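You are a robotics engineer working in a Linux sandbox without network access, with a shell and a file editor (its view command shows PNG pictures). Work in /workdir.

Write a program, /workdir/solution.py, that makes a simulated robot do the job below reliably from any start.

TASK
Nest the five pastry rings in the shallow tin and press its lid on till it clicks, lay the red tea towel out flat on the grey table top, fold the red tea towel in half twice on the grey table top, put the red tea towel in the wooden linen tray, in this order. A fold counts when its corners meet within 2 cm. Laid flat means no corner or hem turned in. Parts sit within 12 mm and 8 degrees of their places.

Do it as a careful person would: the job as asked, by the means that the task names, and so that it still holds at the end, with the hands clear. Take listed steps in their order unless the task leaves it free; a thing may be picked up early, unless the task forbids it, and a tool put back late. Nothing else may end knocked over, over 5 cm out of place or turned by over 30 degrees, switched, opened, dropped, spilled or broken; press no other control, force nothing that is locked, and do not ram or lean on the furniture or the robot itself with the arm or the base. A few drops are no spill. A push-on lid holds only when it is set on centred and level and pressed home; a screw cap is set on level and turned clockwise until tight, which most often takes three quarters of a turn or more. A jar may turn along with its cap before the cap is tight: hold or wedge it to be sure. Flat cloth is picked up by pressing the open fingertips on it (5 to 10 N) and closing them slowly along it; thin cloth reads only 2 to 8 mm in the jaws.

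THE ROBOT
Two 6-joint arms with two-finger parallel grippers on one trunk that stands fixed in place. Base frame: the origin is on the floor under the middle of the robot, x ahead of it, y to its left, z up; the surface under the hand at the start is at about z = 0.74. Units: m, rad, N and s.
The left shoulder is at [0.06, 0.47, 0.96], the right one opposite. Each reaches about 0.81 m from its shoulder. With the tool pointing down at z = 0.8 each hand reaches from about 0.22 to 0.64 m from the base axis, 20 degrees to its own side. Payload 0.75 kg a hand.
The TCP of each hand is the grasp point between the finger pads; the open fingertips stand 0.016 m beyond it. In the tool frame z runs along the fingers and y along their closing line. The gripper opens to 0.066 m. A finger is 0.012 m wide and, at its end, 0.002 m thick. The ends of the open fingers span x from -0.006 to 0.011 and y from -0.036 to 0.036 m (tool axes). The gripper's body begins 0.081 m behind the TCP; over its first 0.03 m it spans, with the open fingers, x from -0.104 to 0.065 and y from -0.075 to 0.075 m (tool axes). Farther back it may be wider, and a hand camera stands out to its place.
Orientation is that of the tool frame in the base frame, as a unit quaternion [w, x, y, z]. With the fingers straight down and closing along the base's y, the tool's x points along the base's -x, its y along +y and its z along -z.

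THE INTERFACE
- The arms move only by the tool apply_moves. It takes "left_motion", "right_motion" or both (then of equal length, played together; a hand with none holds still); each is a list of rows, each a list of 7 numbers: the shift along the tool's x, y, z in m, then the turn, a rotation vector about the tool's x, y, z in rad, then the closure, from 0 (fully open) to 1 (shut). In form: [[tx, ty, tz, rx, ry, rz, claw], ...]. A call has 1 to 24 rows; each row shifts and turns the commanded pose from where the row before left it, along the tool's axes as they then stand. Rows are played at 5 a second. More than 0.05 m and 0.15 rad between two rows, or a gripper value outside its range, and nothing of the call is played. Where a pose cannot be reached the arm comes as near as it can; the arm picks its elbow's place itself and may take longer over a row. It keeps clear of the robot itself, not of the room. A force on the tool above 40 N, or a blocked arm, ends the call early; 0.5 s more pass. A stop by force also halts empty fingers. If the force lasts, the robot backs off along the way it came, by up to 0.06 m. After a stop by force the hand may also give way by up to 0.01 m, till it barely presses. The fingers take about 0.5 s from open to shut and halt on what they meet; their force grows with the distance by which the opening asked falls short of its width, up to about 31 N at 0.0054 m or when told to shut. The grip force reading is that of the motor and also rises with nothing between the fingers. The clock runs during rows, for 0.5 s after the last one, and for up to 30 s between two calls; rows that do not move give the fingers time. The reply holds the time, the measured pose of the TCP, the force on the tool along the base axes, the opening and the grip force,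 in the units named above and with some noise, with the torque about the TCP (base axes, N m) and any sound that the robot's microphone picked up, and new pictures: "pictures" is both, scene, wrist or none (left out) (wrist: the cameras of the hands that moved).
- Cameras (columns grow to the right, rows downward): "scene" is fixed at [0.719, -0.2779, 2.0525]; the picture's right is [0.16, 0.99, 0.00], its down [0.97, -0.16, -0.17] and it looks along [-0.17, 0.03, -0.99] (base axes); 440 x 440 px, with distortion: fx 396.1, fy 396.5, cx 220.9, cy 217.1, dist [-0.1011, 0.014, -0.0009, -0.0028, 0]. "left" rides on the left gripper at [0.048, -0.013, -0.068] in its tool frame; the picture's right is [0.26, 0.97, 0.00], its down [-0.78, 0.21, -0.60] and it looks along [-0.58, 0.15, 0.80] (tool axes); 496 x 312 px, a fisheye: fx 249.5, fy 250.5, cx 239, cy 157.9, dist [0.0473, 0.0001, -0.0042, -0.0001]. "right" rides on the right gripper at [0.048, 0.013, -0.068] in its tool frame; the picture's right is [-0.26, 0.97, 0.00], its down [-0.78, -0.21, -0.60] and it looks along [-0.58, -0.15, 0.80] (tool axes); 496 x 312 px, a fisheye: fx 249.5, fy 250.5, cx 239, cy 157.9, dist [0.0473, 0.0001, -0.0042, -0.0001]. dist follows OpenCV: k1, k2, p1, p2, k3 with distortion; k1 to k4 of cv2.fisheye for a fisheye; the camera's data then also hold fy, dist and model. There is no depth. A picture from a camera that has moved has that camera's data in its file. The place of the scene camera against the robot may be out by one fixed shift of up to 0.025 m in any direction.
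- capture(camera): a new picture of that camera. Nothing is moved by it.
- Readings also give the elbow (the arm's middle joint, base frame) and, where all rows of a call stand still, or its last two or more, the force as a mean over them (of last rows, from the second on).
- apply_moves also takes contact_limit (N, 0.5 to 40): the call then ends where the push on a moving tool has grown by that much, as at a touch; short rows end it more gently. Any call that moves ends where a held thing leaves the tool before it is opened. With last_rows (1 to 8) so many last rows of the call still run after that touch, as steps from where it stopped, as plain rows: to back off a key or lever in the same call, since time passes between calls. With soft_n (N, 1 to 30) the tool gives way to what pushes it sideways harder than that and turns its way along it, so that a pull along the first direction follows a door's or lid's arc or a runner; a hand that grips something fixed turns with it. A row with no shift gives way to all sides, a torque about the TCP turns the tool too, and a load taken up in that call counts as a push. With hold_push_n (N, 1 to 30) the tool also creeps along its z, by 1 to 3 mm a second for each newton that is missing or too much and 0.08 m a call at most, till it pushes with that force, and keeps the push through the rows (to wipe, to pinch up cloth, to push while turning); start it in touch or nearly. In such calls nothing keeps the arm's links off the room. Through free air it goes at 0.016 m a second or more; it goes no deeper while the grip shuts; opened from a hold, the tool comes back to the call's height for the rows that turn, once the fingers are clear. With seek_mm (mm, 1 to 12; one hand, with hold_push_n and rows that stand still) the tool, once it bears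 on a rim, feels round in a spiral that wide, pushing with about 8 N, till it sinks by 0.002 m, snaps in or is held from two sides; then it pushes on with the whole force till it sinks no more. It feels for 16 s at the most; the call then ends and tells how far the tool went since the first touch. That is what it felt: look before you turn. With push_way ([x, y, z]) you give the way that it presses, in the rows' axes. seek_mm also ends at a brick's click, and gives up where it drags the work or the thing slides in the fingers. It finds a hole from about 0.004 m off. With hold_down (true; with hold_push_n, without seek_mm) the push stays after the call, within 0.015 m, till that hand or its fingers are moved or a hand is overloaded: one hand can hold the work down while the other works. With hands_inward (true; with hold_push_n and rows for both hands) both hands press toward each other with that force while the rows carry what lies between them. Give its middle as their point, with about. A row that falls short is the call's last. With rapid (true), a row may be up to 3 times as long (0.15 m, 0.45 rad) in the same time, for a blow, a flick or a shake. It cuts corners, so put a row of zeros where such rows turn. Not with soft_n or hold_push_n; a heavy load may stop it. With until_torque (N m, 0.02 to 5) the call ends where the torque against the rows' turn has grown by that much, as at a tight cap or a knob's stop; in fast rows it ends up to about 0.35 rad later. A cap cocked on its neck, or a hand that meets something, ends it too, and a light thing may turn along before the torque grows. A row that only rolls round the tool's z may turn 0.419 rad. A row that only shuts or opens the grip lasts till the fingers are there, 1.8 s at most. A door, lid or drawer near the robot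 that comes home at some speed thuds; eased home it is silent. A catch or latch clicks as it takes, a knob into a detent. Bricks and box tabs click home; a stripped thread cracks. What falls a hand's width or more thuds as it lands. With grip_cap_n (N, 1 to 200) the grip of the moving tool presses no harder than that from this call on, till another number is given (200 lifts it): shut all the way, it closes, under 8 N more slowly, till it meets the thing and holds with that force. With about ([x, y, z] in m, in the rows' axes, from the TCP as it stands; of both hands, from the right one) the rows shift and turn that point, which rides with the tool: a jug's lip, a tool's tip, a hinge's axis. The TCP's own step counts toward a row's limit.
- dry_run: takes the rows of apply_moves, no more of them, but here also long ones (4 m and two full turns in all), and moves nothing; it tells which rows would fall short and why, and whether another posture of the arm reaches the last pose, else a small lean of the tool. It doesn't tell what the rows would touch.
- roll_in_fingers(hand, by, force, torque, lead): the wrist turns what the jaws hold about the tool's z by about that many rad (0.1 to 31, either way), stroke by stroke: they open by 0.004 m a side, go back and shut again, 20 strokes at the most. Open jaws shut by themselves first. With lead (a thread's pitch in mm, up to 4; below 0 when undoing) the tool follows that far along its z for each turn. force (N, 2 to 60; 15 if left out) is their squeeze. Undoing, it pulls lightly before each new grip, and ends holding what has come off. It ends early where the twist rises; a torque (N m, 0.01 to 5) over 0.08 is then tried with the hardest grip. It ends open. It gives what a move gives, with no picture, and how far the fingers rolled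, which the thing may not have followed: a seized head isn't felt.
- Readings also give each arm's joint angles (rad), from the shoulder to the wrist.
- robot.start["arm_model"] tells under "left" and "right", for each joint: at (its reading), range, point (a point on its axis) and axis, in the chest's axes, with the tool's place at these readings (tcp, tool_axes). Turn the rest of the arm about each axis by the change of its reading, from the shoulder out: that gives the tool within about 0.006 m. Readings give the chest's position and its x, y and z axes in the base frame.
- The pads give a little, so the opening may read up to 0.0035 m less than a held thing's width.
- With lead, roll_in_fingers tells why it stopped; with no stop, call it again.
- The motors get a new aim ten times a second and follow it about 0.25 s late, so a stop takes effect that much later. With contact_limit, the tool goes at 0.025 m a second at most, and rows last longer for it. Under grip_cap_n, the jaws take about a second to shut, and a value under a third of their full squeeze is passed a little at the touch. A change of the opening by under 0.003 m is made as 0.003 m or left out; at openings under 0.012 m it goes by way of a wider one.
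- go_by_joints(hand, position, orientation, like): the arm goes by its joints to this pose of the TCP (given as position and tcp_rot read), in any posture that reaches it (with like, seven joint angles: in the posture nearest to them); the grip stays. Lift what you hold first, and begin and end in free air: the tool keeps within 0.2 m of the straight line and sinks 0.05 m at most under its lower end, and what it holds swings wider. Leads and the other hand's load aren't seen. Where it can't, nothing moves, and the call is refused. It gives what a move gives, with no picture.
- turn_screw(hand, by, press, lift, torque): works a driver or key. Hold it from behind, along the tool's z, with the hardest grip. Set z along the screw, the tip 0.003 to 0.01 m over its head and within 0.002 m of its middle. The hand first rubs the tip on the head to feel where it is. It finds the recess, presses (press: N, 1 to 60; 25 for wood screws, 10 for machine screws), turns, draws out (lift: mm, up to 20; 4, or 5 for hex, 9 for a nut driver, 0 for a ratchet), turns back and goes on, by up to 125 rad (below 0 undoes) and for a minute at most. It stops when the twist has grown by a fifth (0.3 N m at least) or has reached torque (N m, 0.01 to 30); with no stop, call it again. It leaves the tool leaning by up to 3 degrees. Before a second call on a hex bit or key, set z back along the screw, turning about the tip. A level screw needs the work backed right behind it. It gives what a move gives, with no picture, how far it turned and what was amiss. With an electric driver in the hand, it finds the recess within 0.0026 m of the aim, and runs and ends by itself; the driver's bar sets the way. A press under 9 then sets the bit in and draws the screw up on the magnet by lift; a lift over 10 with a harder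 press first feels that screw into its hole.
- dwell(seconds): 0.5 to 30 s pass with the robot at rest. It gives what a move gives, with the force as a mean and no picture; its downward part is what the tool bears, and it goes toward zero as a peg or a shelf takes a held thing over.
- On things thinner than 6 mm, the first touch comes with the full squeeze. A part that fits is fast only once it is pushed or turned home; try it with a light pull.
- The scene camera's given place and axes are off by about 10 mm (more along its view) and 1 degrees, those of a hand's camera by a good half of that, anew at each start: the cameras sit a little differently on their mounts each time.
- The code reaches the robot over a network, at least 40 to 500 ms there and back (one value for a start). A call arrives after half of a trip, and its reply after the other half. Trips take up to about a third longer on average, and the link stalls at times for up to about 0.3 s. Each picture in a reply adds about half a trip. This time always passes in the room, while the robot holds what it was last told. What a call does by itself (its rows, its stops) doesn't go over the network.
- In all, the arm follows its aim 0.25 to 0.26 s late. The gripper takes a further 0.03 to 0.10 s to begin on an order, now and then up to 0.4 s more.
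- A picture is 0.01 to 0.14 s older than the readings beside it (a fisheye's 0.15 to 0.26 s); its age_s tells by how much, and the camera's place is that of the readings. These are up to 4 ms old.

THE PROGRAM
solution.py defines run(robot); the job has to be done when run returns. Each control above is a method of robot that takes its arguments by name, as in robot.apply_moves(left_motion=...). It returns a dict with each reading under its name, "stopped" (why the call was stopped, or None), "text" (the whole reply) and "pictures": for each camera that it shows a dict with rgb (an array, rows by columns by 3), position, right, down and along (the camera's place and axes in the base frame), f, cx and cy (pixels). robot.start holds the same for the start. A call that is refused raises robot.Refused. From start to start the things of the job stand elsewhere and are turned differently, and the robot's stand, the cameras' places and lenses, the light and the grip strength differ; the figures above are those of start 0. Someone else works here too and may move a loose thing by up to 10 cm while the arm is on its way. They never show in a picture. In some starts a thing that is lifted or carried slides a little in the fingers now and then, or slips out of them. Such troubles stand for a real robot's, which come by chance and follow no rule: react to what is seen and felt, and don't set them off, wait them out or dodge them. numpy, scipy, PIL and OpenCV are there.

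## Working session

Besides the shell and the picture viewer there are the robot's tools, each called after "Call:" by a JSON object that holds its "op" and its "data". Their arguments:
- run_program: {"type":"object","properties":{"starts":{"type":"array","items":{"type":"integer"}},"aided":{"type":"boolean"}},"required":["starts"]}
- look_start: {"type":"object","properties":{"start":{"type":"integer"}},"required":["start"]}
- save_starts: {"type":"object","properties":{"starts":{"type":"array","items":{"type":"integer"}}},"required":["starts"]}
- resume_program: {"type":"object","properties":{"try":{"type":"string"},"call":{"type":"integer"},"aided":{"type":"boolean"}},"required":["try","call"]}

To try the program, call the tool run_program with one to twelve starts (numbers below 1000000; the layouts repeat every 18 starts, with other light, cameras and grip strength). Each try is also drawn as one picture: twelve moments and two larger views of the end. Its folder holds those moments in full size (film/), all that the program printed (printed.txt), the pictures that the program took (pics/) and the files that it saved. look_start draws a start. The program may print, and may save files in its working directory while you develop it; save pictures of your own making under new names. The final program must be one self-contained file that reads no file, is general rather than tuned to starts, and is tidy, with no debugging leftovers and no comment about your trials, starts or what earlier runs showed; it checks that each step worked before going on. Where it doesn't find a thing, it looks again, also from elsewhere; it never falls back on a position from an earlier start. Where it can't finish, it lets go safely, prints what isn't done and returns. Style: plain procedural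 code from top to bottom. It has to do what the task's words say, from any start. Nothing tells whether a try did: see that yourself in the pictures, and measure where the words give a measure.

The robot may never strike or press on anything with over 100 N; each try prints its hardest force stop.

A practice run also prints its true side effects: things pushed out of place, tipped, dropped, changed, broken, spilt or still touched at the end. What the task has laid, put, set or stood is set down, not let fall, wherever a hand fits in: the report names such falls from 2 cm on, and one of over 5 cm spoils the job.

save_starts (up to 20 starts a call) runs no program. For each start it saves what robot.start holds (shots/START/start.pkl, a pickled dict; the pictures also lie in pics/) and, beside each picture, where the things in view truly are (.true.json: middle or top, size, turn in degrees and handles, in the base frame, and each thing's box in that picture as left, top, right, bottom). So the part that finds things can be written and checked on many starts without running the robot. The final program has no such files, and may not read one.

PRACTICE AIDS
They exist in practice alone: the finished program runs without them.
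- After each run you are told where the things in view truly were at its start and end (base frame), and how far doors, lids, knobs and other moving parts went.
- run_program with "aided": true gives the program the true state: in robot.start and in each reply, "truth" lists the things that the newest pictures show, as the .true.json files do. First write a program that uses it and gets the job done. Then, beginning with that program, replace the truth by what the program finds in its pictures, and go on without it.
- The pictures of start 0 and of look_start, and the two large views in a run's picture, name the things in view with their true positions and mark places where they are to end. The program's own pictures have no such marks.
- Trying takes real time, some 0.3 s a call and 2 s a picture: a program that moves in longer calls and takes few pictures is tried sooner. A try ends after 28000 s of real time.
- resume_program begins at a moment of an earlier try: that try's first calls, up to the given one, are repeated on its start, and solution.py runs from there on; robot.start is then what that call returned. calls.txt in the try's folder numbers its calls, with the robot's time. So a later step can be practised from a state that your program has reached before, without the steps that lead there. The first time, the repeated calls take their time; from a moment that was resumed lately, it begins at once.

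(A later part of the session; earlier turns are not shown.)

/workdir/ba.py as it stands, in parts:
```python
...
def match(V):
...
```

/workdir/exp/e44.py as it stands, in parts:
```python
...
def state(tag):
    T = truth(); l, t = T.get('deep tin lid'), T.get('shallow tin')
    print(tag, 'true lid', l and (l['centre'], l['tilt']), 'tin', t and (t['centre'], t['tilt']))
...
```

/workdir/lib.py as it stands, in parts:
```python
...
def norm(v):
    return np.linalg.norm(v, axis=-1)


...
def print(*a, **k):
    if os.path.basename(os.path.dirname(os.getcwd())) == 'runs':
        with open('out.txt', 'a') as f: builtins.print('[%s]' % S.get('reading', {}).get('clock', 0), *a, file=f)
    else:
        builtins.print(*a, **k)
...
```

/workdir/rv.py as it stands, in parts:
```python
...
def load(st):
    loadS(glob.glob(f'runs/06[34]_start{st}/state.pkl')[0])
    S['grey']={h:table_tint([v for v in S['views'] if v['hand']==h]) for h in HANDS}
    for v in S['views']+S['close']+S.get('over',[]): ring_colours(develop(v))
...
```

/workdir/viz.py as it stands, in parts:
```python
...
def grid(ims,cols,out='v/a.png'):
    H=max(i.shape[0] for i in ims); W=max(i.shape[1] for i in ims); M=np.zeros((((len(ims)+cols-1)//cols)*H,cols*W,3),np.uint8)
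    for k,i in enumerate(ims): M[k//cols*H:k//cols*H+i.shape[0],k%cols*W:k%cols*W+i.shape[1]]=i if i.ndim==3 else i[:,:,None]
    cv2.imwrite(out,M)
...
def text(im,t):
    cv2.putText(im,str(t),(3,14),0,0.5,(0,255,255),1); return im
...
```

View /workdir/v/a.png

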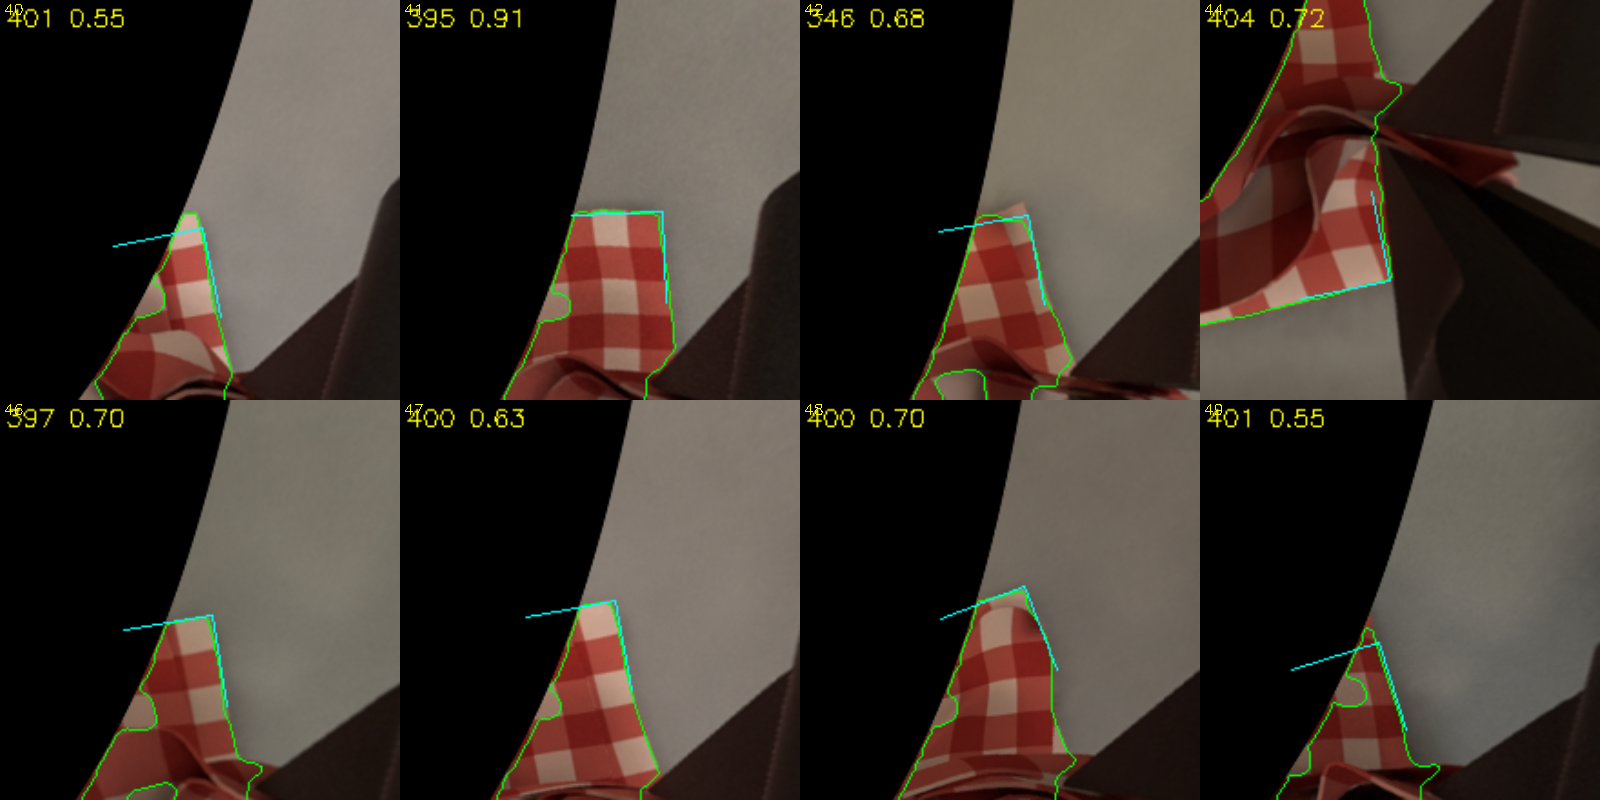

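```bash
cd /workdir && python3 - <<'E'
import glob,re,numpy as np,ast
for r in range(108,119):
  for d in sorted(glob.glob('runs/%03d_start*'%r)):
    try: L=open(d+'/out.txt').read().split('\n')
    except: continue
    for l in L:
        m=re.match(r'\[(.*?)\] (spare|flat|laid|released|swung)(.*?) towel (\[\[.*?\]\]) open (\S+)',l)
        if m and m[2] in('spare','flat','laid'):
            c=np.array(ast.literal_eval(m[4])); s=np.linalg.norm((c-np.roll(c,-1,0))[:,:2],axis=1)
            print(d[5:],m[1],m[2],m[3],'AB BC CD DA',(1000*s).round().astype(int),'z',(1000*(c[:,2]-0.741)).round().astype(int),'Ax Bx',(1000*c[:2,0]).round().astype(int),m[5])
E
```

```text
117_start37 121.1 spare  0.014 AB BC CD DA [335 501 353 510] z [0 0 3 0] Ax Bx [241 259] 1.0
117_start37 144.8 flat  near 0.243 AB BC CD DA [347 510 353 506] z [0 5 3 1] Ax Bx [245 248] 1.0
117_start40 122.1 spare  0.016 AB BC CD DA [334 500 353 508] z [0 7 0 3] Ax Bx [228 234] 1.0
117_start40 148.2 flat  near 0.229 AB BC CD DA [343 510 353 508] z [ 0 10  0  3] Ax Bx [228 224] 1.0
117_start41 121.4 spare  0.012 AB BC CD DA [340 502 349 499] z [0 3 4 3] Ax Bx [252 257] 1.0
117_start41 145.4 flat  near 0.247 AB BC CD DA [347 508 349 510] z [0 7 4 3] Ax Bx [241 251] 1.0
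117_start42 120.9 spare  0.018 AB BC CD DA [334 497 352 501] z [0 0 4 5] Ax Bx [257 259] 1.0
117_start42 142.3 flat  near 0.250 AB BC CD DA [342 510 352 505] z [0 6 4 5] Ax Bx [253 245] 1.0
117_start43 119.1 spare  0.015 AB BC CD DA [337 497 350 511] z [0 5 2 0] Ax Bx [241 253] 0.99
117_start43 142.4 flat  near 0.250 AB BC CD DA [345 507 350 510] z [0 9 2 0] Ax Bx [242 241] 1.0
117_start44 135.0 spare  0.006 AB BC CD DA [341 509 352 502] z [0 0 4 1] Ax Bx [250 250] 1.0
117_start44 151.0 flat  near 0.249 AB BC CD DA [341 509 352 502] z [0 0 4 1] Ax Bx [250 250] 1.0
117_start44 207.1 spare  0.009 AB BC CD DA [334 489 351 508] z [0 0 4 0] Ax Bx [239 255] 1.0
117_start44 232.8 flat  near 0.249 AB BC CD DA [346 508 351 510] z [0 0 4 0] Ax Bx [237 235] 1.0
117_start46 119.4 spare  0.040 AB BC CD DA [326 442 350 481] z [0 0 4 3] Ax Bx [241 258] 0.92
117_start46 143.1 flat  near 0.247 AB BC CD DA [329 462 350 493] z [0 0 4 3] Ax Bx [229 238] 0.94
117_start46 220.2 spare  0.027 AB BC CD DA [332 405 334 393] z [0 0 6 0] Ax Bx [249 249] 0.77
117_start46 244.9 flat  near 0.247 AB BC CD DA [333 424 333 402] z [0 0 5 0] Ax Bx [243 234] 0.78
117_start46 312.6 spare  0.017 AB BC CD DA [335 408 348 337] z [0 7 0 0] Ax Bx [280 271] 0.77
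117_start46 333.6 flat  near 0.247 AB BC CD DA [340 406 347 347] z [ 0 11  0  0] Ax Bx [270 272] 0.78
117_start47 120.9 spare  0.015 AB BC CD DA [340 500 352 474] z [0 3 5 1] Ax Bx [245 259] 0.98
117_start47 142.5 flat  near 0.250 AB BC CD DA [347 507 353 486] z [0 8 5 1] Ax Bx [233 254] 0.99
117_start48 123.8 spare  0.014 AB BC CD DA [338 500 352 504] z [0 8 4 0] Ax Bx [248 252] 0.99
117_start48 151.1 flat  near 0.241 AB BC CD DA [343 503 352 513] z [ 0 11  4  0] Ax Bx [239 249] 1.0
117_start49 129.7 spare  0.016 AB BC CD DA [333 401 348 349] z [0 8 2 0] Ax Bx [237 281] 0.78
117_start49 151.1 flat  near 0.239 AB BC CD DA [344 406 348 357] z [ 0 10  2  0] Ax Bx [229 276] 0.79
117_start49 241.5 spare  0.018 AB BC CD DA [329 503 352 496] z [0 5 0 0] Ax Bx [248 235] 1.0
117_start49 265.7 flat  near 0.239 AB BC CD DA [343 505 353 513] z [ 0 10  0  0] Ax Bx [231 232] 1.0
118_start38 120.6 spare  0.040 AB BC CD DA [320 451 346 506] z [0 0 0 0] Ax Bx [221 242] 0.97
118_start38 144.8 flat  near 0.225 AB BC CD DA [319 446 346 511] z [0 0 0 0] Ax Bx [216 244] 0.97
118_start38 208.0 spare  0.040 AB BC CD DA [313 458 348 467] z [0 7 0 0] Ax Bx [217 241] 0.96
118_start38 230.6 flat  near 0.225 AB BC CD DA [323 466 348 473] z [0 0 0 0] Ax Bx [209 232] 0.96
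118_start38 303.4 spare  0.040 AB BC CD DA [308 447 346 457] z [0 0 0 0] Ax Bx [229 222] 0.94
118_start38 327.3 flat  near 0.225 AB BC CD DA [316 452 345 467] z [0 0 0 0] Ax Bx [222 208] 0.96
118_start40 121.7 spare  0.016 AB BC CD DA [340 499 353 503] z [0 2 1 0] Ax Bx [240 246] 1.0
118_start40 149.8 flat  near 0.237 AB BC CD DA [348 509 353 508] z [0 8 2 0] Ax Bx [235 236] 1.0
118_start41 113.4 spare  0.013 AB BC CD DA [336 502 353 502] z [0 2 2 1] Ax Bx [252 259] 1.0
118_start41 137.1 flat  near 0.247 AB BC CD DA [345 507 353 513] z [0 7 2 1] Ax Bx [241 254] 1.0
118_start42 114.1 spare  0.011 AB BC CD DA [339 501 323 494] z [0 0 3 2] Ax Bx [258 262] 0.97
118_start42 135.4 flat  near 0.250 AB BC CD DA [343 509 323 494] z [0 6 3 2] Ax Bx [258 254] 0.97
118_start43 122.1 spare  0.013 AB BC CD DA [337 509 317 506] z [9 0 1 0] Ax Bx [250 250] 0.96
118_start43 148.5 flat  near 0.247 AB BC CD DA [348 510 317 512] z [3 0 2 0] Ax Bx [243 249] 0.97
118_start43 204.7 spare  0.003 AB BC CD DA [323 458 350 428] z [1 0 0 2] Ax Bx [224 254] 0.93
118_start43 219.7 flat  near 0.247 AB BC CD DA [323 458 350 428] z [1 0 0 2] Ax Bx [224 254] 0.93
118_start44 132.8 spare  0.015 AB BC CD DA [337 499 352 506] z [0 8 0 0] Ax Bx [247 262] 0.99
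118_start44 160.7 flat  near 0.250 AB BC CD DA [343 504 352 512] z [ 0 11  0  0] Ax Bx [241 257] 1.0
118_start46 120.5 spare  0.012 AB BC CD DA [340 496 352 505] z [0 3 3 0] Ax Bx [254 261] 1.0
118_start46 145.4 flat  near 0.247 AB BC CD DA [346 506 352 511] z [0 9 3 0] Ax Bx [248 251] 1.0
118_start47 119.0 spare  0.012 AB BC CD DA [333 501 352 490] z [0 0 3 3] Ax Bx [251 249] 0.99
118_start47 143.3 flat  near 0.249 AB BC CD DA [346 511 353 508] z [0 0 3 3] Ax Bx [234 235] 1.0
118_start48 126.6 spare  0.015 AB BC CD DA [339 499 336 500] z [0 8 2 0] Ax Bx [245 251] 0.99
118_start48 152.3 flat  near 0.239 AB BC CD DA [342 504 348 511] z [ 0 11  2  7] Ax Bx [233 246] 1.0
118_start49 122.3 spare  0.013 AB BC CD DA [339 465 343 502] z [0 8 0 5] Ax Bx [248 260] 0.96
118_start49 147.9 flat  near 0.239 AB BC CD DA [343 470 343 509] z [ 0 11  0  5] Ax Bx [241 253] 0.96
```

```bash
cd /workdir && cat > t123.py <<'E'
import sys,glob,pickle
from viz import *
ims=[]
for d in sys.argv[1:]:
    st=pickle.load(open('runs/'+d+'/state.pkl','rb'))
    m=[p for p in st['pics'] if p['hand']=='right' and p.get('tag') in('flatten','corner','grip 1')][:6]
    for k in range(6):
        ims.append(text(np.ascontiguousarray(m[k]['rgb'][::-1,::-1,::-1][60:,60:400]),'%s %s %s'%(d,m[k]['tag'],m[k]['clock'])) if k<len(m) else np.zeros((252,340,3),np.uint8))
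grid(ims,6)
E
python3 t123.py 118_start38 117_start46 118_start41; grep -E "corners flatten|scraped|swung" runs/118_start38/out.txt runs/117_start46/out.txt | cut -c1-260
```

```text
runs/118_start38/out.txt:[72.1] corners flatten {'left': ([0.2455, -0.0066, 0.743], -68, 0.97), 'right': ([0.25, -0.3219, 0.743], 59, 0.96)}
runs/118_start38/out.txt:[93.5] scraped [1, 2] [('left', 0.0021, 33.4), ('right', 0.0019, 33.2)]
runs/118_start38/out.txt:[103.5] swung far 0.625 towel [[0.498, -0.02, 1.022], [0.504, -0.312, 1.017], [0.714, -0.341, 0.741], [0.742, 0.004, 0.741]] open 0.5 top 1.037
runs/118_start38/out.txt:[148.8] corners flatten {'left': ([0.222, 0.0155, 0.743], -41, 0.95), 'right': ([0.2163, -0.2978, 0.743], 17, 0.8)}
runs/118_start38/out.txt:[162.3] corners flatten {'left': ([0.2492, 0.0168, 0.743], -44, 0.95), 'right': ([0.2384, -0.2946, 0.743], 17, 0.77)}
runs/118_start38/out.txt:[185.7] scraped [1, 2] [('left', 0.0021, 32.8), ('right', 0.0026, 32.8)]
runs/118_start38/out.txt:[196.1] swung far 0.625 towel [[0.5, -0.026, 1.015], [0.514, -0.315, 1.037], [0.723, -0.424, 0.741], [0.715, -0.076, 0.741]] open 0.48 top 1.059
runs/118_start38/out.txt:[235.1] corners flatten {'left': ([0.2145, -0.0164, 0.743], -42, 0.95), 'right': ([0.2397, -0.369, 0.743], 60, 0.73)}
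runs/118_start38/out.txt:[249.1] corners flatten {'left': ([0.227, -0.0134, 0.743], -46, 0.93), 'right': ([0.2276, -0.3585, 0.743], 53, 0.72)}
runs/118_start38/out.txt:[260.2] corners flatten {'left': ([0.2402, -0.0171, 0.743], -47, 0.95), 'right': ([0.2417, -0.3573, 0.743], 49, 0.76)}
runs/118_start38/out.txt:[282.0] scraped [1, 1] [('left', 0.0021, 33.5), ('right', 0.0022, 32.5)]
runs/118_start38/out.txt:[291.7] swung far 0.625 towel [[0.496, -0.02, 1.01], [0.497, -0.302, 1.015], [0.703, -0.403, 0.741], [0.712, -0.057, 0.741]] open 0.5 top 1.033
runs/117_start46/out.txt:[75.4] corners flatten {'left': ([0.243, 0.0019, 0.743], -63, 0.97), 'right': ([0.2487, -0.3218, 0.743], 58, 0.96)}
runs/117_start46/out.txt:[97.6] scraped True [('left', 0.002, 33.3), ('right', 0.0026, 33.0)]
runs/117_start46/out.txt:[107.4] swung far 0.637 towel [[0.517, -0.014, 1.02], [0.516, -0.314, 1.012], [0.697, -0.366, 0.745], [0.721, -0.017, 0.744]] open 0.43 top 1.029
runs/117_start46/out.txt:[147.1] corners flatten {'left': ([0.229, 0.0191, 0.743], -41, 0.95), 'right': ([0.2612, -0.3372, 0.743], 65, 0.75)}
runs/117_start46/out.txt:[159.8] corners flatten {'left': ([0.2471, 0.0256, 0.743], -46, 0.94), 'right': ([0.2255, -0.3229, 0.743], 47, 0.74)}
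runs/117_start46/out.txt:[171.8] corners flatten {'left': ([0.2438, 0.0224, 0.743], -45, 0.94), 'right': ([0.2323, -0.3171, 0.743], 37, 0.78)}
runs/117_start46/out.txt:[194.2] scraped True [('left', 0.002, 32.9), ('right', 0.0026, 33.4)]
runs/117_start46/out.txt:[203.8] swung far 0.637 towel [[0.516, -0.013, 1.022], [0.517, -0.3, 1.015], [0.649, -0.38, 0.749], [0.649, -0.046, 0.741]] open 0.29 top 1.04
runs/117_start46/out.txt:[248.8] corners flatten {'left': ([0.2433, 0.033, 0.743], -47, 0.96), 'right': ([0.2174, -0.2799, 0.743], 14, 0.79)}
runs/117_start46/out.txt:[260.5] corners flatten {'left': ([0.2421, 0.0277, 0.743], -45, 0.96), 'right': ([0.2548, -0.3163, 0.743], 45, 0.85)}
runs/117_start46/out.txt:[283.1] scraped True [('left', 0.002, 33.0), ('right', 0.0019, 32.5)]
runs/117_start46/out.txt:[291.3] swung far 0.637 towel [[0.625, -0.013, 1.243], [0.634, -0.308, 1.242], [0.747, -0.356, 0.785], [0.745, -0.009, 0.776]] open 0.3 top 1.246
```

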